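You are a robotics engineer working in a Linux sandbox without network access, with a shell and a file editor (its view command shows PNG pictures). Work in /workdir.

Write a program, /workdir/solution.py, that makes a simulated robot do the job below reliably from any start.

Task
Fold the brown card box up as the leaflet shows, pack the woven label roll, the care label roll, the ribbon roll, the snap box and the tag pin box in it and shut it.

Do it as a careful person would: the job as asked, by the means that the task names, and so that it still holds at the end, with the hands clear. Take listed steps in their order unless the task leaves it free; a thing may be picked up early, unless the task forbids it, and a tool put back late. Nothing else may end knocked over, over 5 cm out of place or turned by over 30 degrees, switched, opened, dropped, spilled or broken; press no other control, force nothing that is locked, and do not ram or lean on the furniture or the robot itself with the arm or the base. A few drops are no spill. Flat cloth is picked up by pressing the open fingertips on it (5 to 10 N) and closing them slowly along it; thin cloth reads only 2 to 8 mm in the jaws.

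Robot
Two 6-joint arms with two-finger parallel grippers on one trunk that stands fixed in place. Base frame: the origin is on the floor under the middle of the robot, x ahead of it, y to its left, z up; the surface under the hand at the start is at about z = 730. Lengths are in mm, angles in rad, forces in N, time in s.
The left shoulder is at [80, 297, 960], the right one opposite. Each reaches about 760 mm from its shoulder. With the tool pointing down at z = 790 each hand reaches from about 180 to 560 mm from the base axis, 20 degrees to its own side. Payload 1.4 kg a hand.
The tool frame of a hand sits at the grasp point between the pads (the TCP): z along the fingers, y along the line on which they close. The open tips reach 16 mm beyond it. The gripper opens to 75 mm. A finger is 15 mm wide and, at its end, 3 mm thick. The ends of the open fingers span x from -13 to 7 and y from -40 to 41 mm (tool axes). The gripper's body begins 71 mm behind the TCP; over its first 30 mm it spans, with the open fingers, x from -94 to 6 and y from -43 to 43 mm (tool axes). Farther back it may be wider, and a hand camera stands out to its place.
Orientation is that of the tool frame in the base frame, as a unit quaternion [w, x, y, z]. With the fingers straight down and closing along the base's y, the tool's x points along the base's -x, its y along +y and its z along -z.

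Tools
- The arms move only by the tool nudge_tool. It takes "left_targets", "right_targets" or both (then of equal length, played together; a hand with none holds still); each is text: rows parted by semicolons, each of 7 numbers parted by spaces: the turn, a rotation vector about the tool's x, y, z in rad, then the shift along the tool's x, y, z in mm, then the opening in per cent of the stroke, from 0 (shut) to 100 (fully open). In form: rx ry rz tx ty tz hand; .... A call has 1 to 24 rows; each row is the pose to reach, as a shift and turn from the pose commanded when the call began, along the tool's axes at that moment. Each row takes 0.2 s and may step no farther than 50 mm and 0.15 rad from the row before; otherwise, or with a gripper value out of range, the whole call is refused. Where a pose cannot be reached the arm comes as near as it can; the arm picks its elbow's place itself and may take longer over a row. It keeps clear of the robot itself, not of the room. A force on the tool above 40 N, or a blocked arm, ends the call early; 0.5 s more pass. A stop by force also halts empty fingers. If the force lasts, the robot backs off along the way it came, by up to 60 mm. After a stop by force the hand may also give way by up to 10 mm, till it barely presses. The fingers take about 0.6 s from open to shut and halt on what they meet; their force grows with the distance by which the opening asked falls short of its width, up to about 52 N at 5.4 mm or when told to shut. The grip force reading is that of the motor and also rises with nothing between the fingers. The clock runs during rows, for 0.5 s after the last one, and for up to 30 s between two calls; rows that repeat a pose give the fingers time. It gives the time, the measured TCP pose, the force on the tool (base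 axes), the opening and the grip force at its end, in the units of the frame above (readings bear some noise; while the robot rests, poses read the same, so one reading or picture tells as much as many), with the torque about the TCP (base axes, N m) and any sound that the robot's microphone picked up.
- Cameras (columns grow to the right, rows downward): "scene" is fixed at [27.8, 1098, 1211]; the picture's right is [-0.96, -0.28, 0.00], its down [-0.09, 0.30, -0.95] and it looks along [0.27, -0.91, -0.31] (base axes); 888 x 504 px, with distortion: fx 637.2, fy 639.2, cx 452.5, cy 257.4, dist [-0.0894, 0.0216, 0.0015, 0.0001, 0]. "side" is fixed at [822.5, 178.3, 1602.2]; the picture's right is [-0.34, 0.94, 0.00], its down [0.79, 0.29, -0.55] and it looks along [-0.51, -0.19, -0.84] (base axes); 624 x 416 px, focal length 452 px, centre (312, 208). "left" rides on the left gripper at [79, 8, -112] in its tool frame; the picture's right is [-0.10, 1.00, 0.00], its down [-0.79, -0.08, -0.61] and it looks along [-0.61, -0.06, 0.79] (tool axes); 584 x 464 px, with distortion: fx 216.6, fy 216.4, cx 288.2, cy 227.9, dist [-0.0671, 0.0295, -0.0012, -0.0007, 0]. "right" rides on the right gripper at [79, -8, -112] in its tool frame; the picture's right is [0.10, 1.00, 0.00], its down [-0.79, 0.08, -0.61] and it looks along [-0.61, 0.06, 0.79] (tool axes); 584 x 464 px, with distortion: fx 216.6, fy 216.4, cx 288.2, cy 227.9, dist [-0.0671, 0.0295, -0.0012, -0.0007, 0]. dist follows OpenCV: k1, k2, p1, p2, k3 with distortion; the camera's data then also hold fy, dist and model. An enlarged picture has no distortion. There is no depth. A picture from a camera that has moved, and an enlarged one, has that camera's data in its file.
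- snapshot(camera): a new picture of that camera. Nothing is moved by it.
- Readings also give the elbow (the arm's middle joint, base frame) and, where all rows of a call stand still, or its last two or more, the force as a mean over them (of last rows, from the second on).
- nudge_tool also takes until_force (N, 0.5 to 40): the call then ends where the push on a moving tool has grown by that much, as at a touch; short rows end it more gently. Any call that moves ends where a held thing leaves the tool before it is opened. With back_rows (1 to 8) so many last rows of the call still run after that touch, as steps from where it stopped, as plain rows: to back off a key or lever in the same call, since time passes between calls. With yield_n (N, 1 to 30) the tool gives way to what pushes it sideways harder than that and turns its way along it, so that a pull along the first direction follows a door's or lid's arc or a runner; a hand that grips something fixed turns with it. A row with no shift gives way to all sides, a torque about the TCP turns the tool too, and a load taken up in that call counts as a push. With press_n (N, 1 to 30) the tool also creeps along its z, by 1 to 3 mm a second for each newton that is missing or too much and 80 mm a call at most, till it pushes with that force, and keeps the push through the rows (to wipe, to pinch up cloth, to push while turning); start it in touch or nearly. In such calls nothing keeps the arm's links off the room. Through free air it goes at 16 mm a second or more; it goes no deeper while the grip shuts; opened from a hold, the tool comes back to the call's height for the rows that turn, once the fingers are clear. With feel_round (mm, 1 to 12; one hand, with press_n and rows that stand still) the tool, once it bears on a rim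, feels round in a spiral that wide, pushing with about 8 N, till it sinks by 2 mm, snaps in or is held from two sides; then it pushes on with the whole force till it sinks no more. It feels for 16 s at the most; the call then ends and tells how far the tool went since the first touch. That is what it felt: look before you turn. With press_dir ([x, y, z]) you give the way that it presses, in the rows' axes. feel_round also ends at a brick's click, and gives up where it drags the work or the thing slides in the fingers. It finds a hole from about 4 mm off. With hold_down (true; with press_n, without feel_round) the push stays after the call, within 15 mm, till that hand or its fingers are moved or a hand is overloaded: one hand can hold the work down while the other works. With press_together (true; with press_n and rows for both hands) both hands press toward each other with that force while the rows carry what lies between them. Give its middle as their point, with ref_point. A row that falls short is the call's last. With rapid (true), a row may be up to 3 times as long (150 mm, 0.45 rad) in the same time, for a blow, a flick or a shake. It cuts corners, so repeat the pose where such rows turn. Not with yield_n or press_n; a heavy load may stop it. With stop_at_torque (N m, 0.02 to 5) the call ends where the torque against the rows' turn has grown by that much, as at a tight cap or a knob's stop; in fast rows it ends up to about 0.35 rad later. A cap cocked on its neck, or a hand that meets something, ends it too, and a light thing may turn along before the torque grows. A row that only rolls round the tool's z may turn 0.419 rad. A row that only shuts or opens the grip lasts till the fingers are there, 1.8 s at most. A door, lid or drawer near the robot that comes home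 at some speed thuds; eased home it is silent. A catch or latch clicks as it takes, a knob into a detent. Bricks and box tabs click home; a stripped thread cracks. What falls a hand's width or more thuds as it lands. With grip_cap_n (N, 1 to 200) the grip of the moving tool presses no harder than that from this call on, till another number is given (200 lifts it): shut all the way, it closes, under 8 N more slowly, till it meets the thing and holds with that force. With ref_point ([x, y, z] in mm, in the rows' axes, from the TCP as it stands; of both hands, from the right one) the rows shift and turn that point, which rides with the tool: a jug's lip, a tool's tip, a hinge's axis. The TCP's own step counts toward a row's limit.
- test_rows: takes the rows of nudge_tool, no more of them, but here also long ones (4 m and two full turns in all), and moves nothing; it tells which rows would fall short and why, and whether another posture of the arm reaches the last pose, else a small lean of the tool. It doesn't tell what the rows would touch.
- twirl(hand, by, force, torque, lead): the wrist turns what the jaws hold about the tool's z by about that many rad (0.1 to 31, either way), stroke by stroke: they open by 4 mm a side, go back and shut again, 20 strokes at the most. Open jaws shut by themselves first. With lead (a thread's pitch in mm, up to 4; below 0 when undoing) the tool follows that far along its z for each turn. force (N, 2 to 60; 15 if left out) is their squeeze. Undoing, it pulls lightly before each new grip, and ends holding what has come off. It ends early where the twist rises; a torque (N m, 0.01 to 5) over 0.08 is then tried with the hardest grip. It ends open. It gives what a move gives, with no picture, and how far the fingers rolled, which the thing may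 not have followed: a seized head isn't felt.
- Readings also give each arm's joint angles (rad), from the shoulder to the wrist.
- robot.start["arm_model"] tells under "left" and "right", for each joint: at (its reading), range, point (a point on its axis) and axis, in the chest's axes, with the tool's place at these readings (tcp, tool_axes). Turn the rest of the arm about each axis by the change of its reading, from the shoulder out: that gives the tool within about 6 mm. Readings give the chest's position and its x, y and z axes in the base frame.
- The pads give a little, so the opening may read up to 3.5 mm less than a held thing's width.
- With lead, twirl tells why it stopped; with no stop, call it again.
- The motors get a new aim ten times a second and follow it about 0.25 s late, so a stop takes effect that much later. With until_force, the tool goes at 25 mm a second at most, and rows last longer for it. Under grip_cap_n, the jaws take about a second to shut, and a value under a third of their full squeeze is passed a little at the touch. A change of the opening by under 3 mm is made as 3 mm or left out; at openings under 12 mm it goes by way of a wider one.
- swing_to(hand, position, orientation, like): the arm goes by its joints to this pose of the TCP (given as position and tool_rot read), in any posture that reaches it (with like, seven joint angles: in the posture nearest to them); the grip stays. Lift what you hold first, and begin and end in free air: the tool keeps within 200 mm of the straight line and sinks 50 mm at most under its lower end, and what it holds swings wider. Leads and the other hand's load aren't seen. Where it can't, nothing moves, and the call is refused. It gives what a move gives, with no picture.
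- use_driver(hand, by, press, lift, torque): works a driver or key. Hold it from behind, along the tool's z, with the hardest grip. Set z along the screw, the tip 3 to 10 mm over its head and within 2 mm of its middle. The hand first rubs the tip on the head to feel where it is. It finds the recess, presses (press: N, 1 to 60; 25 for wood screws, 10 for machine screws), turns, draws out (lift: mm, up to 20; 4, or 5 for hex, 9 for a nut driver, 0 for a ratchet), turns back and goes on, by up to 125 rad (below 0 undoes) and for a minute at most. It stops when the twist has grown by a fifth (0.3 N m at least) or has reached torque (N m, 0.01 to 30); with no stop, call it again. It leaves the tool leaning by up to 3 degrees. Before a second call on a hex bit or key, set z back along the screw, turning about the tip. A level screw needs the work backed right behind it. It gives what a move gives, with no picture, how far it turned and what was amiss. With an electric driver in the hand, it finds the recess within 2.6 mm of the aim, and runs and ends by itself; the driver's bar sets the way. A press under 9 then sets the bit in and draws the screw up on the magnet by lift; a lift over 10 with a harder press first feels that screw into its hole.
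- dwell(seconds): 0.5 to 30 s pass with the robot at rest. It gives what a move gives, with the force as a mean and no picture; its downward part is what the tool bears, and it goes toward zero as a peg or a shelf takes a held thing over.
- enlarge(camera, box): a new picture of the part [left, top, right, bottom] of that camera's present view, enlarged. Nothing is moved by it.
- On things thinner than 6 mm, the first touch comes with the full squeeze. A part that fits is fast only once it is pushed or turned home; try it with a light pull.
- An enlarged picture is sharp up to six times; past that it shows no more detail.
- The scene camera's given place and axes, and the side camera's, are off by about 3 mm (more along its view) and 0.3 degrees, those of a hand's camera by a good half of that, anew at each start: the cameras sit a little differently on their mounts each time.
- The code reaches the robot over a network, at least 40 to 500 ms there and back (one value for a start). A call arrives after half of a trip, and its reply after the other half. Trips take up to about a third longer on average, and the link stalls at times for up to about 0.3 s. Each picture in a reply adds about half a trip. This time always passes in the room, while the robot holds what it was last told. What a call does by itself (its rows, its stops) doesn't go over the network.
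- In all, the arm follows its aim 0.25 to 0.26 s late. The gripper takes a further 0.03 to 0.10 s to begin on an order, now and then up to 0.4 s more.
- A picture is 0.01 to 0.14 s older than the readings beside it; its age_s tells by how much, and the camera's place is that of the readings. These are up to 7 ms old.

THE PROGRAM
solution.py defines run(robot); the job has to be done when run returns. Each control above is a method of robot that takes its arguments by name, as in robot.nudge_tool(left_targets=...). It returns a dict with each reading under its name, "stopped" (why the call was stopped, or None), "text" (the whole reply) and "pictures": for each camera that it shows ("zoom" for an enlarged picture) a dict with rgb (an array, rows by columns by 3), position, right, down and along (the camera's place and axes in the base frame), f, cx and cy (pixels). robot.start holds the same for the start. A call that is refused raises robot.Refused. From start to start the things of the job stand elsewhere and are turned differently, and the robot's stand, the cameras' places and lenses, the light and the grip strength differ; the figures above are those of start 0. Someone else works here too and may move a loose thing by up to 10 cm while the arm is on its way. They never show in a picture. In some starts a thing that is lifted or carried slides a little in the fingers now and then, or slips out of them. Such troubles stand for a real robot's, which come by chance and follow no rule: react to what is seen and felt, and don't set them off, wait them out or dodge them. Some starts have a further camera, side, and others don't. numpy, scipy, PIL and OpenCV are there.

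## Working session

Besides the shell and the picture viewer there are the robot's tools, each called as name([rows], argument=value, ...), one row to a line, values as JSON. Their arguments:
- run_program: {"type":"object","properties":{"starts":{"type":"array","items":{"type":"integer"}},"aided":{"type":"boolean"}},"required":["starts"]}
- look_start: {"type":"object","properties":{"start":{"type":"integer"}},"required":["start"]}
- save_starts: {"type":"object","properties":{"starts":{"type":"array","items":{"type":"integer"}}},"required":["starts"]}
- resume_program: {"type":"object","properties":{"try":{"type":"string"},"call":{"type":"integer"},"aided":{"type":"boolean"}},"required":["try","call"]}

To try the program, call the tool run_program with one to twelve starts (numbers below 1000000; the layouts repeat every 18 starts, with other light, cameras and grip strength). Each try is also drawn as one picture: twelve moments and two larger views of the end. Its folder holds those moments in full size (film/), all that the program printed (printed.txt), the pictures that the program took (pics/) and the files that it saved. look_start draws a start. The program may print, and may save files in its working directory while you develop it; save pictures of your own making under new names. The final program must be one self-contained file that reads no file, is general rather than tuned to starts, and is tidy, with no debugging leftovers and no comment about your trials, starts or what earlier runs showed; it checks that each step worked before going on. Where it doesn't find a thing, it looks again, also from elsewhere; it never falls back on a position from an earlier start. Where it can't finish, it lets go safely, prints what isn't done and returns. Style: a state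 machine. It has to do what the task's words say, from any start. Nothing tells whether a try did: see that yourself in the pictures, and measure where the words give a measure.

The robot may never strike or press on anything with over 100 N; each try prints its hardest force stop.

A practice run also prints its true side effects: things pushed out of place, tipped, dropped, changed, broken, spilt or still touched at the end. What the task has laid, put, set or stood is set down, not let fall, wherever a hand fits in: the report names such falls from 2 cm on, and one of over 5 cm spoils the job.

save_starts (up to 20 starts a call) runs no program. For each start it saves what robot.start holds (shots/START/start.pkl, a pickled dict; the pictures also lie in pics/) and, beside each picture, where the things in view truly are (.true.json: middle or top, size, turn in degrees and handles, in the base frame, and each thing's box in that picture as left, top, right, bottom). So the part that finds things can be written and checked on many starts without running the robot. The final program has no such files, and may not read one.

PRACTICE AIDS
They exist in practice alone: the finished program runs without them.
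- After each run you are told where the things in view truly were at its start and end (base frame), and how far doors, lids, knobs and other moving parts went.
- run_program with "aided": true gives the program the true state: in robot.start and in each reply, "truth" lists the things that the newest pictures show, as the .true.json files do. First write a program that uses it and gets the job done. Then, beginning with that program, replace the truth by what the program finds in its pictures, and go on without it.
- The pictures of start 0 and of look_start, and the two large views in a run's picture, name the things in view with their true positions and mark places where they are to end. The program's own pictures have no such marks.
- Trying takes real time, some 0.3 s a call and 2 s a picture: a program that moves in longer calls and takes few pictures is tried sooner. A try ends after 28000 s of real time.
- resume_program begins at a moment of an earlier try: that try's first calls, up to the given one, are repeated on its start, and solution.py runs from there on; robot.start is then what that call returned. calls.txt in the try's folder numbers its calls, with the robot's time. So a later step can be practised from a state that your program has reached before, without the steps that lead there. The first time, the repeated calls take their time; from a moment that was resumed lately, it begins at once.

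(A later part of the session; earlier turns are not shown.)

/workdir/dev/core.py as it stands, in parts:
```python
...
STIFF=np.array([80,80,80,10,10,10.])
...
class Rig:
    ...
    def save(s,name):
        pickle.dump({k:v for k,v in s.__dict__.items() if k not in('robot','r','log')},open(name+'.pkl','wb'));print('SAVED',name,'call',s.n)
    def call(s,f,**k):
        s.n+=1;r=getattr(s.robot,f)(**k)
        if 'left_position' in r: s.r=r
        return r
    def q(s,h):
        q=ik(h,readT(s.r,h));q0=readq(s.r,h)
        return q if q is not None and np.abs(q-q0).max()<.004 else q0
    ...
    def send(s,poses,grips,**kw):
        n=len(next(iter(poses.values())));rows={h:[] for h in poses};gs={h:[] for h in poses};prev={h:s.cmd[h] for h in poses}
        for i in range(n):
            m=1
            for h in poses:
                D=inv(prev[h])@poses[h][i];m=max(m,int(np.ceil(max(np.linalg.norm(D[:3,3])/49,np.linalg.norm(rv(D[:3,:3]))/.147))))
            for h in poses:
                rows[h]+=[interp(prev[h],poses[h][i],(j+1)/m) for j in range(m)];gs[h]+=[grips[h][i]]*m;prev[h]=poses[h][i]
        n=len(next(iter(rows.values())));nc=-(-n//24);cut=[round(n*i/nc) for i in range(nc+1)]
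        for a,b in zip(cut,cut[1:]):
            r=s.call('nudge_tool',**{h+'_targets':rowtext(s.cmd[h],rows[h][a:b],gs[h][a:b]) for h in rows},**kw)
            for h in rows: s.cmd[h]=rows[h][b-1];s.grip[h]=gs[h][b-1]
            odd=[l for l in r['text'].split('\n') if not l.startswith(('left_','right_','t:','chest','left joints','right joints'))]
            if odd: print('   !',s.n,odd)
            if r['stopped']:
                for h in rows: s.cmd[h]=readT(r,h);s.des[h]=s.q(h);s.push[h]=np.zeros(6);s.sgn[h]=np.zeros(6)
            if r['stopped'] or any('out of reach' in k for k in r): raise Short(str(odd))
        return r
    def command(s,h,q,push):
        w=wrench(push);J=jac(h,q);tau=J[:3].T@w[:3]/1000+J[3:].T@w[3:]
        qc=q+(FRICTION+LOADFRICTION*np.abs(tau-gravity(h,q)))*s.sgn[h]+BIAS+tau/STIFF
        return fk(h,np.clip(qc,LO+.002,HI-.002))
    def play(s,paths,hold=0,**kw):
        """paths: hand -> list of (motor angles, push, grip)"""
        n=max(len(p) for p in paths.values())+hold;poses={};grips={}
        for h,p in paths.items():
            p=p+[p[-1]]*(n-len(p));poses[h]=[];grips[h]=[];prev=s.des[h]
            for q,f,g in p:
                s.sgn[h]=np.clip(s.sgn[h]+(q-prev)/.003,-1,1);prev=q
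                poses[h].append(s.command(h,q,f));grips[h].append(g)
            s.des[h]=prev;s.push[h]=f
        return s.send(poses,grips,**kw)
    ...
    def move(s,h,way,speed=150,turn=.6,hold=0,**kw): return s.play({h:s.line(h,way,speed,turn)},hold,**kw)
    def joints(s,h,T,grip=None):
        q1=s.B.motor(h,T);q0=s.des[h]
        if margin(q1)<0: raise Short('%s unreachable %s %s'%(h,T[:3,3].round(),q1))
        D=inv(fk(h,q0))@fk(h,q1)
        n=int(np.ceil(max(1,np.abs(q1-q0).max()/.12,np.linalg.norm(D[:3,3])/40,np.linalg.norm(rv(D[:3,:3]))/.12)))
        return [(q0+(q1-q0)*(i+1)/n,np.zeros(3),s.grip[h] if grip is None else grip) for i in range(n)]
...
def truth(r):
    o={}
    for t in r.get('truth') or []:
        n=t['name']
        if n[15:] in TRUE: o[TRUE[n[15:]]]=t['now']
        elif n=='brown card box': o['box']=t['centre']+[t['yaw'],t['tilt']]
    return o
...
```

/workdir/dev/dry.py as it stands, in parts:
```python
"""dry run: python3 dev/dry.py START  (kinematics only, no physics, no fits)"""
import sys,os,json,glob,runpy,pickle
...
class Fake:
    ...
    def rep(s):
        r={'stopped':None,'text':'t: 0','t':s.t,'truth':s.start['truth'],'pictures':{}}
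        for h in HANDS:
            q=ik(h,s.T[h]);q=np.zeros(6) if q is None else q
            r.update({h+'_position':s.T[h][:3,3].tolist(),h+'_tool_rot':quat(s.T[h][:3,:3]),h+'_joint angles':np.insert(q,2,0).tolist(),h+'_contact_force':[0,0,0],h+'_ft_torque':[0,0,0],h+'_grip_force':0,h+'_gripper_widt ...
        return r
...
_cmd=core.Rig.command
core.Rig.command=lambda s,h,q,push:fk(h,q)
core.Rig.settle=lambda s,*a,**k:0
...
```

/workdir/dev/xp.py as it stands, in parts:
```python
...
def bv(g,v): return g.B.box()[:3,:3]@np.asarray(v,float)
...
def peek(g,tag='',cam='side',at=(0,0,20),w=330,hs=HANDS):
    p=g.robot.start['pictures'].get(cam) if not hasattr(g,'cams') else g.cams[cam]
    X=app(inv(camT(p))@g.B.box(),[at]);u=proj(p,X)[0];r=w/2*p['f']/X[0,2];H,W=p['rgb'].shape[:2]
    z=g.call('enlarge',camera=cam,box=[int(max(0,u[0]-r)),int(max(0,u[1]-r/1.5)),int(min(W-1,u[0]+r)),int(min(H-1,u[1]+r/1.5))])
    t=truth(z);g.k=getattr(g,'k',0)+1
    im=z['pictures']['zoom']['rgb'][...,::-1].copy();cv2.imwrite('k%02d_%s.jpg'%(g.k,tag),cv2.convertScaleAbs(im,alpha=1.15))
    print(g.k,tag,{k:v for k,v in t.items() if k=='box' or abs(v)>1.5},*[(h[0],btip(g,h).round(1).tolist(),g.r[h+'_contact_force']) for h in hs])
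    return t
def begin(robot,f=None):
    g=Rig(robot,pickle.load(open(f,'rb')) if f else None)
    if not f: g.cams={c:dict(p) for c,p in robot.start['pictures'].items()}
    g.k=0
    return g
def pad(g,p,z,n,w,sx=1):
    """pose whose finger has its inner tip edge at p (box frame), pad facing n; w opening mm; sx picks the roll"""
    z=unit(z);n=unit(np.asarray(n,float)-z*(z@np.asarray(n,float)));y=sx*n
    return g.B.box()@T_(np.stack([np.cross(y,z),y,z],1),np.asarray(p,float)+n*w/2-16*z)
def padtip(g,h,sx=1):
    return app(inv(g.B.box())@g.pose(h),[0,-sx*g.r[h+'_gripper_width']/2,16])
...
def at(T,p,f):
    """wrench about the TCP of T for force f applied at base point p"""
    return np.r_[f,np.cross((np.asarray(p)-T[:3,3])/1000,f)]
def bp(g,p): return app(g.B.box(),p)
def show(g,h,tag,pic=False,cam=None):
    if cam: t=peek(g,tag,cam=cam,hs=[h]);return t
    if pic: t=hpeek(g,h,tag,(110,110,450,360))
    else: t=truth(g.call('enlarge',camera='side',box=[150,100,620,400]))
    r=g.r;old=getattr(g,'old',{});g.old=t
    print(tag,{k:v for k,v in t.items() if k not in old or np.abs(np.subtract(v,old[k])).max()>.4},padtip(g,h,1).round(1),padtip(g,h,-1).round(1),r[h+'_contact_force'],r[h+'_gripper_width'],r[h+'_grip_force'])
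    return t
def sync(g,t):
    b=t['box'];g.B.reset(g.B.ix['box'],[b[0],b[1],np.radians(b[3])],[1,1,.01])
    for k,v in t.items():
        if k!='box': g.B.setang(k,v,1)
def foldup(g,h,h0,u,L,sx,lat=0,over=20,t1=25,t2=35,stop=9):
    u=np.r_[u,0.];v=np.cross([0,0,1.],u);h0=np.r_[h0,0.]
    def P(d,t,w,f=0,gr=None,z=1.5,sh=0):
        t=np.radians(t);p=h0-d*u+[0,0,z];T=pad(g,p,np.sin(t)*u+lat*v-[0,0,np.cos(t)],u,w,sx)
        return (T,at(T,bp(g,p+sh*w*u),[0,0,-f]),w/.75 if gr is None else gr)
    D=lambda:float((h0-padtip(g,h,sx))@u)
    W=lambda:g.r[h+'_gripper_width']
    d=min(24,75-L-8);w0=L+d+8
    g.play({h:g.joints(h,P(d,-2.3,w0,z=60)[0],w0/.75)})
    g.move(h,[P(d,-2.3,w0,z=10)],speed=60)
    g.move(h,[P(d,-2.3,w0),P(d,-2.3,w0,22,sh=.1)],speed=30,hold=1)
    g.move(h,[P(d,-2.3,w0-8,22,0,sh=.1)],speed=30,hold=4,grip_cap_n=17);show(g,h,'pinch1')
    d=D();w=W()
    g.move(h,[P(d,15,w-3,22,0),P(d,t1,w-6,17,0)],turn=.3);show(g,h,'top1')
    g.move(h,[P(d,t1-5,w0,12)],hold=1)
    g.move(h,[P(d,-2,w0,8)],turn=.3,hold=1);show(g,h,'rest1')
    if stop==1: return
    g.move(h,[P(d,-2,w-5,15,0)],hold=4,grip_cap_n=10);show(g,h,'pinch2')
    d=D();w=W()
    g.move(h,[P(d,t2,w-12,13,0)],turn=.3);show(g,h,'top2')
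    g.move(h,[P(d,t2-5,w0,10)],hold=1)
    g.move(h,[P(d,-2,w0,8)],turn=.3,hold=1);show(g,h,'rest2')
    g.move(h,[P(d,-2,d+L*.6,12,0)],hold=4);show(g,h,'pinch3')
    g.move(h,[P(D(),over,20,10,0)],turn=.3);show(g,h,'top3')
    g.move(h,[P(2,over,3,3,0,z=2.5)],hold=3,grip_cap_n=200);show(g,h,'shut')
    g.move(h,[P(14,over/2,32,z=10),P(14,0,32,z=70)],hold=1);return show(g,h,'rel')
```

resume_program(try="011_start4", call=15)

```text
start 4: the program ran to its end; ended at 93 s after 24 calls; force stops 0; side effects: trims box is still touched; picture: runs/020_start4/film.png
truly, at the start (base frame, mm): brown card box middle [379.0, 28.0, 731.0], turned 177.0 degrees; woven label roll middle [491.0, -284.0, 739.0], turned 12.0 degrees; brown card box inside top [379.0, 26.0, 733.0], turned 177.0 degrees; care label roll middle [602.0, -163.0, 740.0], turned -83.0 degrees; ribbon roll middle [576.0, 24.0, 738.0], turned -171.0 degrees; snap box middle [693.0, 242.0, 740.0], turned 122.0 degrees; tag pin box middle [600.0, 123.0, 740.0], turned -125.0 degrees; brown card box wall top middle [384.0, 143.0, 731.0], turned to -0.0 degrees (shut 90.0, open 0.0); brown card box inner wall middle [386.0, 168.0, 731.0], turned to 0.0 degrees (shut 90.0, open 0.0); brown card box front wall middle [383.0, 117.0, 731.0], turned to -0.0 degrees (shut 90.0, open 0.0); brown card box right front ear middle [264.0, 125.0, 731.0], turned to -0.0 degrees (shut 90.0, open 0.0); brown card box left front ear middle [502.0, 114.0, 731.0], turned to -0.0 degrees (shut 90.0, open 0.0); brown card box right side middle [260.0, 33.0, 731.0], turned to 0.0 degrees (shut 90.0, open 0.0); brown card box left side middle [498.0, 22.0, 731.0], turned to 0.0 degrees (shut 90.0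, open 0.0); brown card box back wall middle [375.0, -62.0, 731.0], turned to -0.0 degrees (shut 90.0, open 0.0); brown card box right back ear middle [256.0, -56.0, 731.0], turned to 0.0 degrees (shut 90.0, open 0.0)
truly, at the end (base frame, mm): brown card box middle [382.0, 25.0, 731.0], turned 177.0 degrees; woven label roll middle [491.0, -284.0, 739.0], turned 12.0 degrees; brown card box inside top [382.0, 23.0, 733.0], turned 177.0 degrees; care label roll middle [602.0, -163.0, 740.0], turned -83.0 degrees; ribbon roll middle [576.0, 24.0, 738.0], turned -171.0 degrees; snap box middle [693.0, 242.0, 740.0], turned 122.0 degrees; tag pin box middle [600.0, 123.0, 740.0], turned -125.0 degrees; brown card box left side middle [501.0, 19.0, 732.0], turned to 0.0 degrees (shut 90.0, open 0.0); brown card box left front ear middle [505.0, 111.0, 732.0], turned to 0.0 degrees (shut 90.0, open 0.0); brown card box front wall middle [386.0, 114.0, 731.0], turned to 0.0 degrees (shut 90.0, open 0.0); brown card box wall top middle [387.0, 140.0, 731.0], turned to -0.0 degrees (shut 90.0, open 0.0); brown card box inner wall middle [389.0, 165.0, 731.0], turned to -0.0 degrees (shut 90.0, open 0.0); brown card box left back ear middle [497.0, -69.0, 732.0], turned to 0.0 degrees (shut 90.0, open 0.0); brown card box back wall middle [378.0, -64.0, 731.0], turned to -0.0 degrees (shut 90.0, open 0.0); brown card box right side middle [263.0, 30.0, 731.0], turned to 0.0 degrees (shut 90.0, open 0.0); brown card box right front ear middle [267.0, 122.0, 731.0], turned to 0.0 degrees (shut 90.0, open 0.0)
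truly, parts that move: brown card box wall top turns from 90 (shut) to 0 (open) degrees: -0 at the start, -0 to -0 on the way, -0 at the end; brown card box inner wall turns from 90 (shut) to 0 (open) degrees: 0 at the start, 0 to 0 on the way, -0 at the end; brown card box front wall turns from 90 (shut) to 0 (open) degrees: -0 at the start, -0 to -0 on the way, 0 at the end; brown card box right front ear turns from 90 (shut) to 0 (open) degrees: -0 at the start, -0 to -0 on the way, 0 at the end; brown card box left front ear turns from 90 (shut) to 0 (open) degrees: -0 at the start, -0 to -0 on the way, 0 at the end; brown card box right side turns from 90 (shut) to 0 (open) degrees: 0 at the start, 0 to 0 on the way, 0 at the end; brown card box left side turns from 90 (shut) to 0 (open) degrees: 0 at the start, 0 to 0.1 on the way, 0 at the end; brown card box back wall turns from 90 (shut) to 0 (open) degrees: -0 at the start, -0 to -0 on the way, -0 at the end
-26.  24.  43.] 0.12 [0.0, -0.6, 13.3]
tilt13/0 ok rows 10 extra 0.80 [ 0.01  0.06  0.04  0.15  0.05 -0.01] [-38.  72.  11.] 0.26 [1.2, 0.3, 9.9]
back ok rows 15 extra 0.80 [-0.01  0.03 -0.02  0.04 -0.02 -0.01] [-4.  8.  8.] 0.05 [-4.0, 1.0, 0.6]
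press13 ok rows 7 extra 0.80 [-0.01  0.08  0.03 -0.01  0.06 -0.01] [-26.  25.  43.] 0.12 [-1.7, 0.8, 14.1]
tilt13/1 ok rows 11 extra 0.80 [ 0.01  0.06  0.05  0.14  0.04 -0.01] [-38.  74.  11.] 0.25 [0.8, -0.3, 12.7]
back ok rows 15 extra 0.70 [-0.01  0.03 -0.02  0.04 -0.02 -0.02] [-4.  8.  7.] 0.05 [-4.0, 1.5, 1.4]
press20 ok rows 8 extra 0.80 [-0.01  0.11  0.05 -0.    0.1  -0.02] [-40.  41.  58.] 0.19 [-0.5, -0.7, 20.7]
   ! 30 ['stops so far: 1', 'stopped in row 10 (left hand): the arm was blocked (hand on something outside); the commanded pose is now the measured one']
tilt20/0 STOP rows 10 extra 1.30 [-0.    0.11  0.07  0.28  0.03 -0.06] [-68. 132.   5.] 0.47 [-1.3, 1.2, 4.6]
   ! 31 ['stops so far: 1']
back ok rows 12 extra 0.80 [-0.01  0.02 -0.02  0.03 -0.02 -0.01] [-2.  3.  3.] 0.03 [-3.4, 0.6, 1.6]
   ! 32 ['stops so far: 1']
press20 ok rows 9 extra 0.80 [-0.    0.11  0.05 -0.01  0.1  -0.01] [-38.  34.  58.] 0.18 [0.8, -1.0, 21.9]
   ! 33 ['stops so far: 2', 'stopped in row 11 (left hand): the arm was blocked (hand on something outside); the commanded pose is now the measured one']
tilt20/1 STOP rows 11 extra 1.20 [-0.    0.12  0.05  0.28  0.04 -0.05] [-65. 127.   8.] 0.46 [-1.8, 1.6, 6.1]
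   ! 34 ['stops so far: 2']
back ok rows 12 extra 0.80 [-0.01  0.02 -0.03  0.03 -0.02 -0.01] [-2.  2.  3.] 0.04 [-3.8, 0.9, 1.8]
   ! 35 ['stops so far: 2']
t35 ok rows 11 extra 0.80 [ 0.    0.03  0.   -0.03  0.02  0.01] [-3.  6.  8.] 0.02 [0.6, 0.2, 1.9]
   ! 36 ['stops so far: 2']
push8 ok rows 3 extra 0.80 [ 0.    0.06  0.03  0.1   0.03 -0.01] [-28.  55.  13.] 0.19 [0.0, -0.9, 8.8]
   ! 37 ['stops so far: 3', 'stopped in row 2 (left hand): the arm was blocked (hand on something outside); the commanded pose is now the measured one']
push14 STOP rows 2 extra 1.30 [-0.    0.08  0.04  0.21  0.02 -0.04] [-48.  92.  10.] 0.34 [-1.2, 0.7, 4.5]
   ! 38 ['stops so far: 4', 'stopped in row 6 (left hand): the arm was blocked (hand on something outside); the commanded pose is now the measured one']
push20 STOP rows 6 extra 1.30 [-0.    0.11  0.08  0.26  0.03 -0.04] [-66. 132.   6.] 0.46 [0.1, 2.5, 4.9]
   ! 39 ['stops so far: 4']
back ok rows 12 extra 0.70 [-0.01  0.02 -0.02  0.03 -0.02 -0.01] [-2.  3.  3.] 0.03 [-3.1, 0.8, 1.3]
```

```bash
cd /workdir
python3 - <<'EOF'
s=open('dev/core.py').read()
s=s.replace("def command(s,h,q,push):","def command(s,h,q,push,most=.24):")
s=s.replace("""+J[3:].T@w[3:]
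""","""+J[3:].T@w[3:]
        tau*=min(1,most/max(1e-9,np.abs(tau/STIFF).max()))
""")
s=s.replace("""            for q,f,g in p:
                s.sgn[h]=np.clip(s.sgn[h]+(q-prev)/.003,-1,1);prev=q
                poses[h].append(s.command(h,q,f));grips[h].append(g)""","""            for i,(q,f,g) in enumerate(p):
                s.sgn[h]=np.clip(s.sgn[h]+(q-prev)/.003,-1,1);prev=q
                poses[h].append(s.command(h,q,f,.15 if i==n-1 else .24));grips[h].append(g)""")
s=s.replace("odd=[l for l in r['text'].split('\\n') if not l.startswith((","odd=[l for l in r['text'].split('\\n') if not l.startswith(('stops so far',")
open('dev/core.py','w').write(s)
s=open('dev/dry.py').read()
s=s.replace("lambda s,h,q,push:fk","lambda s,h,q,push,most=0:fk")
open('dev/dry.py','w').write(s)
s=open('dev/xp.py').read()
s=s[:s.index('def foldup')]+'''
def foldup(g,h,h0,u,L,sx,lat=0,over=20,cycles=3,name=''):
    u=np.r_[u,0.];v=np.cross([0,0,1.],u);h0=np.r_[h0,0.]
    def P(d,t,w,f=0,gr=None,z=1.5,sh=0):
        t=np.radians(t);p=h0-d*u+[0,0,z];T=pad(g,p,np.sin(t)*u+lat*v-[0,0,np.cos(t)],u,w,sx)
        return (T,at(T,bp(g,p+sh*w*u),[0,0,-f]),w/.75 if gr is None else gr)
    def width(d,t,e):
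        best=None
        for a in np.radians(np.arange(0,130)):
            x,z=d+L*np.cos(a),L*np.sin(a)-3;c,s=np.cos(np.radians(t)),np.sin(np.radians(t))
            if z*c-x*s>=e: return x*c+z*s
        return d
    a0=0
    for c in range(cycles):
        hz=L*np.cos(np.radians(a0));d=min(28,75-hz-8);w0=75;t0=-2.3 if c==0 else -1
        F,cap=(22,16) if c==0 else (16,9)
        if c==0: g.play({h:g.joints(h,P(d,t0,w0,z=60)[0],w0/.75)})
        g.move(h,[P(d,t0,w0,z=10)],speed=60)
        g.move(h,[P(d,t0,w0),P(d,t0,w0,F,sh=.1*(c==0)),P(d,t0,w0,F,sh=.1*(c==0))]+[P(d,t0,d+hz,F,0,sh=.1*(c==0))]*6,speed=40,grip_cap_n=cap);show(g,h,'pinch%d'%c)
        e=L*np.sin(np.radians(a0))-1;t=[16,25,over][c];d=g.r[h+'_gripper_width']-hz if c==0 else float((h0-padtip(g,h,sx))@u)
        way=[P(d,x,width(d,x,e),F,0) for x in np.linspace(t0,t,4)[1:]]
        if c==2: way+=[P(d,t,d*np.cos(np.radians(t))+3,F,0)]*6
        g.move(h,way,turn=.3);show(g,h,'top%d'%c)
        g.move(h,[P(d,t,w0 if c<2 else 50,8)]*3+[P(d,t,w0 if c<2 else 50,z=8)]+([] if c<2 else [P(d+15,t,50,z=60)]),speed=60);t=show(g,h,'rest%d'%c);a0=t.get(name,a0+20);sync(g,t)
    return t
'''
open('dev/xp.py','w').write(s)
EOF
cat > solution.py <<'EOF'
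import sys;sys.path.insert(0,'/workdir/dev')
from xp import *
def run(robot):
    g=begin(robot,'/workdir/runs/011_start4/s0.pkl');h='left'
    t=foldup(g,h,[-96.5,-35],[-1,0],45.2,-1,-.1,name='sideL')
    g.save('s1')
    t=foldup(g,h,[96.5,-20],[1,0],45.2,-1,0,name='sideR')
    g.save('s2')
EOF
python3 dev/dry.py 4
```

```text
dry ok
```

resume_program(try="011_start4", call=15, aided=true)

```text
start 4: the program ran to its end; ended at 112 s after 45 calls; force stops 0; side effects: none; picture: runs/021_start4/film.png
truly, at the start (base frame, mm): brown card box middle [379.0, 28.0, 731.0], turned 177.0 degrees; woven label roll middle [491.0, -284.0, 739.0], turned 12.0 degrees; brown card box inside top [379.0, 26.0, 733.0], turned 177.0 degrees; care label roll middle [602.0, -163.0, 740.0], turned -83.0 degrees; ribbon roll middle [576.0, 24.0, 738.0], turned -171.0 degrees; snap box middle [693.0, 242.0, 740.0], turned 122.0 degrees; tag pin box middle [600.0, 123.0, 740.0], turned -125.0 degrees; brown card box wall top middle [384.0, 143.0, 731.0], turned to -0.0 degrees (shut 90.0, open 0.0); brown card box inner wall middle [386.0, 168.0, 731.0], turned to 0.0 degrees (shut 90.0, open 0.0); brown card box front wall middle [383.0, 117.0, 731.0], turned to -0.0 degrees (shut 90.0, open 0.0); brown card box right front ear middle [264.0, 125.0, 731.0], turned to -0.0 degrees (shut 90.0, open 0.0); brown card box left front ear middle [502.0, 114.0, 731.0], turned to -0.0 degrees (shut 90.0, open 0.0); brown card box right side middle [260.0, 33.0, 731.0], turned to 0.0 degrees (shut 90.0, open 0.0); brown card box left side middle [498.0, 22.0, 731.0], turned to 0.0 degrees (shut 90.0, open 0.0); brown card box back wall middle [375.0,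 -62.0, 731.0], turned to -0.0 degrees (shut 90.0, open 0.0); brown card box right back ear middle [256.0, -56.0, 731.0], turned to 0.0 degrees (shut 90.0, open 0.0)
truly, at the end (base frame, mm): brown card box middle [385.0, 24.0, 732.0], turned -180.0 degrees; woven label roll middle [491.0, -284.0, 739.0], turned 12.0 degrees; brown card box inside top [385.0, 22.0, 733.0], turned -180.0 degrees; care label roll middle [602.0, -163.0, 740.0], turned -83.0 degrees; ribbon roll middle [576.0, 24.0, 738.0], turned -171.0 degrees; snap box middle [693.0, 242.0, 740.0], turned 122.0 degrees; tag pin box middle [600.0, 123.0, 740.0], turned -125.0 degrees; brown card box right side middle [267.0, 23.0, 739.0], turned to 19.2 degrees (shut 90.0, open 0.0); brown card box right front ear middle [267.0, 115.0, 739.0], turned to 0.0 degrees (shut 90.0, open 0.0); brown card box right back ear middle [268.0, -66.0, 739.0], turned to 0.1 degrees (shut 90.0, open 0.0); brown card box front wall middle [384.0, 113.0, 732.0], turned to 0.3 degrees (shut 90.0, open 0.0); brown card box wall top middle [384.0, 139.0, 732.0], turned to -0.0 degrees (shut 90.0, open 0.0); brown card box back wall middle [386.0, -66.0, 732.0], turned to 0.0 degrees (shut 90.0, open 0.0); brown card box inner wall middle [384.0, 164.0, 732.0], turned to -0.0 degrees (shut 90.0, open 0.0); brown card box right lid wing middle [278.0, -153.0, 732.0], turned to 0.2 degrees (shut 90.0, open 0.0); brown card box left side middle [503.0, 25.0, 738.0], turned to 18.0 degrees (shut 90.0, open 0.0)
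truly, parts that move: brown card box wall top turns from 90 (shut) to 0 (open) degrees: -0 at the start, -0 to -0 on the way, -0 at the end; brown card box inner wall turns from 90 (shut) to 0 (open) degrees: 0 at the start, 0 to 0 on the way, -0 at the end; brown card box front wall turns from 90 (shut) to 0 (open) degrees: -0 at the start, -0 to 0.3 on the way, 0.3 at the end; brown card box right front ear turns from 90 (shut) to 0 (open) degrees: -0 at the start, -0 to -0 on the way, 0 at the end; brown card box left front ear turns from 90 (shut) to 0 (open) degrees: -0 at the start, -0 to 0.1 on the way, 0.1 at the end; brown card box right side turns from 90 (shut) to 0 (open) degrees: 0 at the start, 0 to 41.3 on the way, 19.2 at the end; brown card box left side turns from 90 (shut) to 0 (open) degrees: 0 at the start, 0 to 42.3 on the way, 18 at the end; brown card box back wall turns from 90 (shut) to 0 (open) degrees: -0 at the start, -0 to 0.1 on the way, 0 at the end
pinch0 {'box': [380.0, 28.0, 731.0, 177.0, 0], 'sideL': 0.1, 'earFL': 0.1, 'front': 0.0, 'earBL': 0.0, 'top': 0.0, 'inner': 0.0, 'back': 0.0, 'wingL': 0.0, 'flap': -0.0} [-142.1  -37.1   -1.8] [-74.9 -37.1   0.8] [2.3, 0.2, 20.7] 67.2 15.0
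top0 {'sideL': 28.8} [-131.7  -39.7   15. ] [-71.6 -39.4  -1.7] [2.0, -0.9, 21.7] 62.4 9.8
rest0 {'box': [379.0, 28.0, 732.0, 177.0, 0], 'sideL': 8.6} [-149.5  -40.5   28. ] [-77.8 -38.2   7. ] [0.3, -0.5, -2.2] 74.7 0.0
pinch1 {'box': [380.0, 28.0, 731.0, 177.0, 0], 'sideL': 9.2} [-140.6  -33.6    1.4] [-79.1 -33.9   1.8] [1.8, -0.7, 12.6] 61.5 7.8
top1 {'box': [382.0, 31.0, 731.0, 177.0, 0], 'sideL': 12.6, 'sideR': 0.0, 'earFR': 0.0} [-103.5  -41.1    7. ] [-89.2 -40.5   0.8] [0.3, -1.1, 8.1] 15.6 0.1
rest1 {'box': [380.0, 31.0, 732.0, 178.0, 0], 'wingL': 0.0, 'flap': -0.0} [-149.9  -43.6   38.2] [-81.9 -40.    6.7] [-0.1, -0.8, -2.8] 75.0 0.1
pinch2 {'box': [381.0, 31.0, 731.0, 178.0, 0]} [-140.6  -34.     0.8] [-75.8 -34.5   1.5] [3.5, -0.8, 15.7] 64.8 8.9
top2 {'box': [375.0, 30.0, 731.0, 180.0, 0], 'sideL': 36.8} [-124.2  -37.7   19.5] [-76.8 -35.7  -0.8] [4.0, -0.6, 12.2] 51.6 5.2
rest2 {'box': [367.0, 28.0, 732.0, -178.0, 0], 'sideL': 18.1} [-110.5  -38.    77. ] [-63.5 -36.   59.8] [3.8, -1.3, -0.7] 50.1 0.1
SAVED s1 call 37
pinch0 {'box': [366.0, 28.0, 731.0, -179.0, 0], 'sideR': 0.6, 'earFR': 0.0, 'earBR': 0.1, 'wingR': 0.1} [141.3 -20.1  -1.1] [ 76.2 -20.2   1.3] [-2.0, 1.0, 21.4] 65.1 14.6
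top0 {'sideR': 27.1, 'lid': -0.0} [136.1 -19.2  19. ] [ 76.9 -19.2   2.2] [-1.8, 1.0, 20.0] 61.5 10.9
rest0 {'sideR': 7.9, 'flap': -0.0} [152.7 -19.2  29.8] [ 81.1 -19.5   7.6] [1.1, -1.1, -2.1] 75.0 0.0
pinch1 {'box': [366.0, 27.0, 731.0, -179.0, 0], 'sideR': 8.5} [140.2 -20.3   0. ] [ 76.3 -20.6   1.6] [-4.0, 0.4, 16.6] 63.9 10.6
top1 {'box': [375.0, 25.0, 732.0, -179.0, 0], 'sideR': 33.0} [126.  -17.6  23.8] [ 82.2 -17.6   3.3] [-2.6, -0.3, 14.9] 48.3 1.9
rest1 {'box': [377.0, 25.0, 731.0, -179.0, 0], 'sideR': 12.2} [150.6 -18.   42.3] [ 83.7 -18.5   8.4] [2.2, -2.1, -0.8] 75.0 0.1
pinch2 {'sideR': 12.9, 'lid': -0.1} [139.8 -19.9   0.1] [ 75.  -19.8   1.6] [-2.5, 0.5, 15.1] 64.8 6.2
top2 {'box': [382.0, 24.0, 731.0, -179.0, 0], 'sideR': 41.3} [125.1 -18.3  22.5] [ 79.  -18.4   2.9] [-6.2, -0.7, 18.0] 50.1 8.3
rest2 {'box': [385.0, 24.0, 732.0, -180.0, 0], 'sideR': 19.2, 'sideL': 18.0} [103.  -18.   76.2] [ 57.3 -17.9  59.9] [0.1, -0.3, -0.9] 48.6 0.0
SAVED s2 call 60
```

```bash
cd /workdir; python3 - <<'EOF'
s=open('dev/xp.py').read()
i=s.index("    a0=0\n")
s=s[:i]+'''    a0=0
    for c in range(5):
        hz=L*np.cos(np.radians(a0));d=min(28,75-hz-7);w0=75;t0=-2.3;last=a0>=28
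        F,cap=(22,16) if not last else (20,13)
        if c==0: g.play({h:g.joints(h,P(d,t0,w0,z=60)[0],w0/.75)})
        g.move(h,[P(d,t0,w0,z=10)],speed=60)
        g.move(h,[P(d,t0,w0)]+[P(d,t0,w0,F,sh=.1)]*3+[P(d,t0,d+hz,F,0,sh=.1)]*6,speed=40,grip_cap_n=cap);show(g,h,'pinch%d'%c)
        e=L*np.sin(np.radians(a0));t=16 if a0<5 else 28 if not last else over;d=g.r[h+'_gripper_width']-hz
        way=[P(d,x,width(d,x,e),F,0) for x in np.linspace(t0,t,15 if a0<5 else 21)[1:]]
        g.move(h,way,turn=.3);show(g,h,'top%d'%c)
        if last:
            g.move(h,[P(d,t,d*np.cos(np.radians(t))+3,F,0)]*8);show(g,h,'over')
        g.move(h,[P(d,t,w0 if not last else 55,8)]*3+[P(d,t,w0 if not last else 55,z=8)]+([] if not last else [P(d+8,t,55,z=60)]),speed=60);t=show(g,h,'rest%d'%c);a0=t.get(name,a0+20);sync(g,t)
        if last or a0==0: break
    return t
'''
open('dev/xp.py','w').write(s)
EOF
sed -i 's/name=/over=23,name=/' solution.py; python3 dev/dry.py 4
```

```text
dry ok
```

resume_program(try="011_start4", call=15, aided=true)

```text
start 4: the program crashed; ended at 53 s after 12 calls; force stops 1, the hardest at 40 N; side effects: trims box is still touched; picture: runs/022_start4/film.png
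truly, at the start (base frame, mm): brown card box middle [379.0, 28.0, 731.0], turned 177.0 degrees; woven label roll middle [491.0, -284.0, 739.0], turned 12.0 degrees; brown card box inside top [379.0, 26.0, 733.0], turned 177.0 degrees; care label roll middle [602.0, -163.0, 740.0], turned -83.0 degrees; ribbon roll middle [576.0, 24.0, 738.0], turned -171.0 degrees; snap box middle [693.0, 242.0, 740.0], turned 122.0 degrees; tag pin box middle [600.0, 123.0, 740.0], turned -125.0 degrees; brown card box wall top middle [384.0, 143.0, 731.0], turned to -0.0 degrees (shut 90.0, open 0.0); brown card box inner wall middle [386.0, 168.0, 731.0], turned to 0.0 degrees (shut 90.0, open 0.0); brown card box front wall middle [383.0, 117.0, 731.0], turned to -0.0 degrees (shut 90.0, open 0.0); brown card box right front ear middle [264.0, 125.0, 731.0], turned to -0.0 degrees (shut 90.0, open 0.0); brown card box left front ear middle [502.0, 114.0, 731.0], turned to -0.0 degrees (shut 90.0, open 0.0); brown card box right side middle [260.0, 33.0, 731.0], turned to 0.0 degrees (shut 90.0, open 0.0); brown card box left side middle [498.0, 22.0, 731.0], turned to 0.0 degrees (shut 90.0, open 0.0); brown card box back wall middle [375.0, -62.0, 731.0], turned to -0.0 degrees (shut 90.0, open 0.0); brown card box right back ear middle [256.0, -56.0, 731.0], turned to 0.0 degrees (shut 90.0, open 0.0)
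truly, at the end (base frame, mm): brown card box middle [378.0, 27.0, 731.0], turned 178.0 degrees; woven label roll middle [491.0, -284.0, 739.0], turned 12.0 degrees; brown card box inside top [378.0, 26.0, 733.0], turned 178.0 degrees; care label roll middle [602.0, -163.0, 740.0], turned -83.0 degrees; ribbon roll middle [576.0, 24.0, 738.0], turned -171.0 degrees; snap box middle [693.0, 242.0, 740.0], turned 122.0 degrees; tag pin box middle [600.0, 123.0, 740.0], turned -125.0 degrees; brown card box left side middle [493.0, 23.0, 744.0], turned to 34.8 degrees (shut 90.0, open 0.0); brown card box left front ear middle [496.0, 115.0, 744.0], turned to 0.1 degrees (shut 90.0, open 0.0); brown card box front wall middle [381.0, 117.0, 732.0], turned to 0.4 degrees (shut 90.0, open 0.0); brown card box left back ear middle [490.0, -65.0, 744.0], turned to 0.0 degrees (shut 90.0, open 0.0); brown card box wall top middle [382.0, 143.0, 732.0], turned to -0.0 degrees (shut 90.0, open 0.0); brown card box inner wall middle [383.0, 168.0, 732.0], turned to -0.0 degrees (shut 90.0, open 0.0); brown card box back wall middle [375.0, -62.0, 731.0], turned to 0.0 degrees (shut 90.0, open 0.0); brown card box left lid wing middle [480.0, -152.0, 731.0], turned to 0.0 degrees (shut 90.0, open 0.0); brown card box lid flap middle [369.0, -225.0, 731.0], turned to 0.0 degrees (shut 90.0, open 0.0)
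truly, parts that move: brown card box wall top turns from 90 (shut) to 0 (open) degrees: -0 at the start, -0 to -0 on the way, -0 at the end; brown card box inner wall turns from 90 (shut) to 0 (open) degrees: 0 at the start, 0 to 0 on the way, -0 at the end; brown card box front wall turns from 90 (shut) to 0 (open) degrees: -0 at the start, -0 to 0.4 on the way, 0.4 at the end; brown card box right front ear turns from 90 (shut) to 0 (open) degrees: -0 at the start, -0 to -0 on the way, -0 at the end; brown card box left front ear turns from 90 (shut) to 0 (open) degrees: -0 at the start, -0 to 0.1 on the way, 0.1 at the end; brown card box right side turns from 90 (shut) to 0 (open) degrees: 0 at the start, 0 to 0 on the way, 0 at the end; brown card box left side turns from 90 (shut) to 0 (open) degrees: 0 at the start, 0 to 38.5 on the way, 34.8 at the end; brown card box back wall turns from 90 (shut) to 0 (open) degrees: -0 at the start, -0 to 0.1 on the way, 0 at the end
pinch0 {'box': [380.0, 27.0, 731.0, 177.0, 0], 'sideL': 0.1, 'earFL': 0.1, 'front': 0.0, 'earBL': 0.0, 'top': -0.0, 'inner': -0.0, 'back': 0.0, 'wingL': 0.0, 'flap': -0.0} [-141.8  -36.8   -1.6] [-74.4 -36.9   0.9] [2.2, 0.7, 20.3] 67.5 13.8
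top0 {'sideL': 28.3} [-131.7  -39.6   15.1] [-72.2 -39.2  -1.5] [1.1, 0.7, 20.6] 61.8 9.7
rest0 {'box': [379.0, 28.0, 732.0, 178.0, 0], 'sideL': 8.5} [-149.   -40.3   28.2] [-77.  -37.9   7.3] [-0.1, -1.0, -2.7] 75.0 0.1
pinch1 {'box': [380.0, 28.0, 731.0, 177.0, 0]} [-140.7  -34.6   -1.6] [-75.9 -34.9   0.6] [2.0, -1.0, 20.3] 64.8 14.4
   ! 27 ['stopped in row 18 (left hand): the force on the tool passed its limit at 40 N (the readings are from after the stop); the commanded pose is now the measured one']
Traceback (most recent call last):
  File "solution.py", line 5, in run
    t=foldup(g,h,[-96.5,-35],[-1,0],45.2,-1,-.1,over=23,name='sideL')
  File "/workdir/dev/xp.py", line 74, in foldup
    g.move(h,way,turn=.3);show(g,h,'top%d'%c)
    ~~~~~~^^^^^^^^^^^^^^^
  File "/workdir/dev/core.py", line 170, in move
    def move(s,h,way,speed=150,turn=.6,hold=0,**kw): return s.play({h:s.line(h,way,speed,turn)},hold,**kw)
                                                            ~~~~~~^^^^^^^^^^^^^^^^^^^^^^^^^^^^^^^^^^^^^^^^
  File "/workdir/dev/core.py", line 156, in play
    return s.send(poses,grips,**kw)
           ~~~~~~^^^^^^^^^^^^^^^^^^
  File "/workdir/dev/core.py", line 140, in send
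    if r['stopped'] or any('out of reach' in k for k in r): raise Short(str(odd))
                                                            ^^^^^^^^^^^^^^^^^^^^^
core.Short: ['stopped in row 18 (left hand): the force on the tool passed its limit at 40 N (the readings are from after the stop); the commanded pose is now the measured one']
```

```bash
cd /workdir; cat > solution.py <<'EOF'
import sys;sys.path.insert(0,'/workdir/dev')
from xp import *
def run(robot):
    g=begin(robot,'/workdir/runs/011_start4/s0.pkl');h='left';np.set_printoptions(precision=2)
    foldup(g,h,[-96.5,-35],[-1,0],45.2,-1,-.1,name='sideL',cycles=1);g.save('c1')
    def P(d,t,w,f=0,gr=None,z=1.5):
        t=np.radians(t);p=[-96.5+d,-35,z];T=pad(g,p,[-np.sin(t),.1,-np.cos(t)],[-1,0,0],w,-1)
        return (T,at(T,bp(g,p),[0,0,-f]),w/.75 if gr is None else gr)
    def rep(tag):
        t=truth(g.call('enlarge',camera='side',box=[150,100,620,400]));a,b=padtip(g,h,1),padtip(g,h,-1)
        print(tag,t['sideL'],t['box'][:2],'tilt %.1f'%np.degrees(np.arctan2(a[2]-b[2],b[0]-a[0])),b.round(1),ik(h,g.cmd[h])-g.q(h),g.r[h+'_contact_force'],g.r[h+'_ft_torque'],g.r[h+'_gripper_width'],g.r[h+'_grip_force'])
    g.move(h,[P(23,-2.3,75,z=10)],speed=60);F=18
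    g.move(h,[P(23,-2.3,75)]+[P(23,-2.3,75,F)]*3+[P(23,-2.3,67,F,0)]*6,speed=40,grip_cap_n=14);rep('pinch')
    for t in (3,8,13,18,23,28,33):
        w=g.r[h+'_gripper_width']-1.5
        if w<30: break
        g.move(h,[P(22,t,w,F,0)],turn=.15,hold=2);rep(t)
    g.move(h,[P(22,20,75,8)],hold=2);rep('rel')
EOF
sed -i 's/for c in range(5):/for c in range(cycles):/; s/cycles=3/cycles=5/' dev/xp.py; python3 dev/dry.py 4
```

```text
dry ok
```

resume_program(try="011_start4", call=15, aided=true)

```text
start 4: the program ran to its end; ended at 69 s after 27 calls; force stops 0; side effects: trims box is still touched; trims box left side is still touched; picture: runs/023_start4/film.png
truly, at the start (base frame, mm): brown card box middle [379.0, 28.0, 731.0], turned 177.0 degrees; woven label roll middle [491.0, -284.0, 739.0], turned 12.0 degrees; brown card box inside top [379.0, 26.0, 733.0], turned 177.0 degrees; care label roll middle [602.0, -163.0, 740.0], turned -83.0 degrees; ribbon roll middle [576.0, 24.0, 738.0], turned -171.0 degrees; snap box middle [693.0, 242.0, 740.0], turned 122.0 degrees; tag pin box middle [600.0, 123.0, 740.0], turned -125.0 degrees; brown card box wall top middle [384.0, 143.0, 731.0], turned to -0.0 degrees (shut 90.0, open 0.0); brown card box inner wall middle [386.0, 168.0, 731.0], turned to 0.0 degrees (shut 90.0, open 0.0); brown card box front wall middle [383.0, 117.0, 731.0], turned to -0.0 degrees (shut 90.0, open 0.0); brown card box right front ear middle [264.0, 125.0, 731.0], turned to -0.0 degrees (shut 90.0, open 0.0); brown card box left front ear middle [502.0, 114.0, 731.0], turned to -0.0 degrees (shut 90.0, open 0.0); brown card box right side middle [260.0, 33.0, 731.0], turned to 0.0 degrees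 (shut 90.0, open 0.0); brown card box left side middle [498.0, 22.0, 731.0], turned to 0.0 degrees (shut 90.0, open 0.0); brown card box back wall middle [375.0, -62.0, 731.0], turned to -0.0 degrees (shut 90.0, open 0.0); brown card box right back ear middle [256.0, -56.0, 731.0], turned to 0.0 degrees (shut 90.0, open 0.0)
truly, at the end (base frame, mm): brown card box middle [371.0, 24.0, 732.0], turned -176.0 degrees; woven label roll middle [491.0, -284.0, 739.0], turned 12.0 degrees; brown card box inside top [371.0, 23.0, 733.0], turned -176.0 degrees; care label roll middle [602.0, -163.0, 740.0], turned -83.0 degrees; ribbon roll middle [576.0, 24.0, 738.0], turned -171.0 degrees; snap box middle [693.0, 242.0, 740.0], turned 122.0 degrees; tag pin box middle [600.0, 123.0, 740.0], turned -125.0 degrees; brown card box left side middle [489.0, 33.0, 737.0], turned to 13.9 degrees (shut 90.0, open 0.0); brown card box left front ear middle [483.0, 124.0, 737.0], turned to 0.0 degrees (shut 90.0, open 0.0); brown card box left back ear middle [495.0, -56.0, 737.0], turned to 0.0 degrees (shut 90.0, open 0.0); brown card box front wall middle [365.0, 113.0, 732.0], turned to 0.2 degrees (shut 90.0, open 0.0); brown card box wall top middle [363.0, 139.0, 732.0], turned to -0.0 degrees (shut 90.0, open 0.0); brown card box inner wall middle [361.0, 165.0, 732.0], turned to -0.0 degrees (shut 90.0, open 0.0); brown card box back wall middle [377.0, -65.0, 732.0], turned to 0.0 degrees (shut 90.0, open 0.0); brown card box left lid wing middle [491.0, -144.0, 732.0], turned to 0.1 degrees (shut 90.0, open 0.0); brown card box lid flap middle [388.0, -228.0, 732.0], turned to 0.0 degrees (shut 90.0, open 0.0)
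truly, parts that move: brown card box wall top turns from 90 (shut) to 0 (open) degrees: -0 at the start, -0 to -0 on the way, -0 at the end; brown card box inner wall turns from 90 (shut) to 0 (open) degrees: 0 at the start, 0 to 0 on the way, -0 at the end; brown card box front wall turns from 90 (shut) to 0 (open) degrees: -0 at the start, -0 to 0.2 on the way, 0.2 at the end; brown card box right front ear turns from 90 (shut) to 0 (open) degrees: -0 at the start, -0 to 0.2 on the way, 0.2 at the end; brown card box left front ear turns from 90 (shut) to 0 (open) degrees: -0 at the start, -0 to -0 on the way, 0 at the end; brown card box right side turns from 90 (shut) to 0 (open) degrees: 0 at the start, 0 to 0.1 on the way, 0.1 at the end; brown card box left side turns from 90 (shut) to 0 (open) degrees: 0 at the start, 0 to 33.7 on the way, 13.9 at the end; brown card box back wall turns from 90 (shut) to 0 (open) degrees: -0 at the start, -0 to -0 on the way, 0 at the end
pinch0 {'box': [381.0, 28.0, 731.0, 177.0, 0], 'sideL': 0.3, 'earFL': 0.0, 'front': 0.0, 'earBL': 0.0, 'top': 0.0, 'inner': 0.0, 'back': 0.0, 'wingL': 0.0, 'flap': -0.0} [-142.3  -37.3   -1.7] [-74.3 -37.3   0.9] [2.3, 0.6, 20.3] 68.1 14.7
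top0 {'sideL': 28.2} [-132.2  -39.8   15. ] [-72.9 -39.2  -1.5] [2.0, -0.8, 20.9] 61.5 9.6
rest0 {'box': [379.0, 28.0, 732.0, 178.0, 0], 'sideL': 8.6} [-148.1  -40.9   27.4] [-76.4 -38.5   6.7] [-0.4, -0.1, -2.2] 74.7 0.0
SAVED c1 call 23
pinch 8.7 [380.0, 28.0] tilt -1.9 [-76.  -34.6   1.5] [ 0.    0.08  0.05 -0.05  0.11  0.  ] [3.2, -1.3, 17.3] [0.17, 0.6, -0.07] 65.1 10.7
3 17.2 [380.0, 28.0] tilt 3.8 [-76.2 -34.1   1.2] [0.   0.09 0.05 0.01 0.14 0.01] [0.2, 0.3, 17.2] [0.03, 0.6, -0.15] 63.6 10.6
8 24.5 [380.0, 28.0] tilt 8.6 [-76.3 -34.3   1. ] [0.01 0.08 0.06 0.04 0.13 0.02] [3.2, 0.0, 17.2] [0.09, 0.67, -0.3] 62.1 9.2
13 18.6 [375.0, 28.0] tilt 15.1 [-88.6 -37.2   0.8] [ 0.    0.09  0.04  0.11  0.08 -0.01] [1.5, -1.3, 11.6] [-0.02, 0.26, -0.06] 44.1 2.9
18 24.3 [375.0, 27.0] tilt 20.6 [-87.7 -37.9  -0.9] [ 0.01  0.07  0.07  0.16  0.06 -0.  ] [4.7, 0.2, 14.1] [0.12, 0.34, -0.24] 40.5 10.2
23 29.3 [376.0, 26.0] tilt 25.9 [-88.4 -38.1   0.3] [ 0.01  0.05  0.06  0.18  0.03 -0.  ] [6.0, -2.1, 10.8] [0.08, 0.26, -0.18] 40.5 10.2
28 33.7 [375.0, 25.0] tilt 30.4 [-88.1 -37.8   1.2] [ 0.01  0.04  0.06  0.17  0.01 -0.01] [4.8, -1.0, 8.0] [0.14, 0.15, -0.15] 40.5 10.5
33 14.4 [371.0, 25.0] tilt 0.0 [-83.  -44.4   1.4] [ 0.    0.03  0.03  0.11  0.   -0.02] [-0.1, 0.1, 5.6] [-0.02, -0.03, -0.01] 0.0 0.0
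rel 13.9 [371.0, 24.0] tilt 21.8 [-82.3 -43.7   1.7] [ 0.    0.07 -0.    0.1  -0.02 -0.03] [-2.3, 2.0, 8.9] [0.06, 0.15, -0.01] 74.7 0.0
```

```bash
cd /workdir; python3 - <<'EOF'
s=open('dev/xp.py').read()
s=s.replace("return (T,at(T,bp(g,p+sh*w*u),[0,0,-f]),w/.75 if gr is None else gr)","return (T,at(T,bp(g,p+sh*w*u),bv(g,[0,0,-f]-u*(2*(gr==0)))),w/.75 if gr is None else gr)")
s=s.replace("F,cap=(22,16) if not last else (20,13)","F,cap=(22,15) if a0<5 else (21,8)")
s=s.replace("""g.move(h,way,turn=.3);show(g,h,'top%d'%c)
        if last:
            g.move(h,[P(d,t,d*np.cos(np.radians(t))+3,F,0)]*8);show(g,h,'over')""","""g.move(h,way,turn=.3);show(g,h,'top%d'%c)
        if last:
            g.move(h,[P(d,t,d*np.cos(np.radians(t))+3,F,0)]*12);show(g,h,'over')""")
s=s.replace("t=16 if a0<5 else 28 if not last else over","t=17 if a0<5 else 23 if not last else over").replace("last=a0>=28","last=a0>=40")
open('dev/xp.py','w').write(s)
EOF
cat > solution.py <<'EOF'
import sys;sys.path.insert(0,'/workdir/dev')
from xp import *
def run(robot):
    g=begin(robot,'/workdir/runs/011_start4/s0.pkl');h='left'
    t=foldup(g,h,[-96.5,-35],[-1,0],45.2,-1,-.1,over=22,name='sideL')
    g.save('s1')
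    t=foldup(g,h,[96.5,-20],[1,0],45.2,-1,0,over=22,name='sideR')
    g.save('s2')
EOF
python3 dev/dry.py 4
```

```text
dry ok
```

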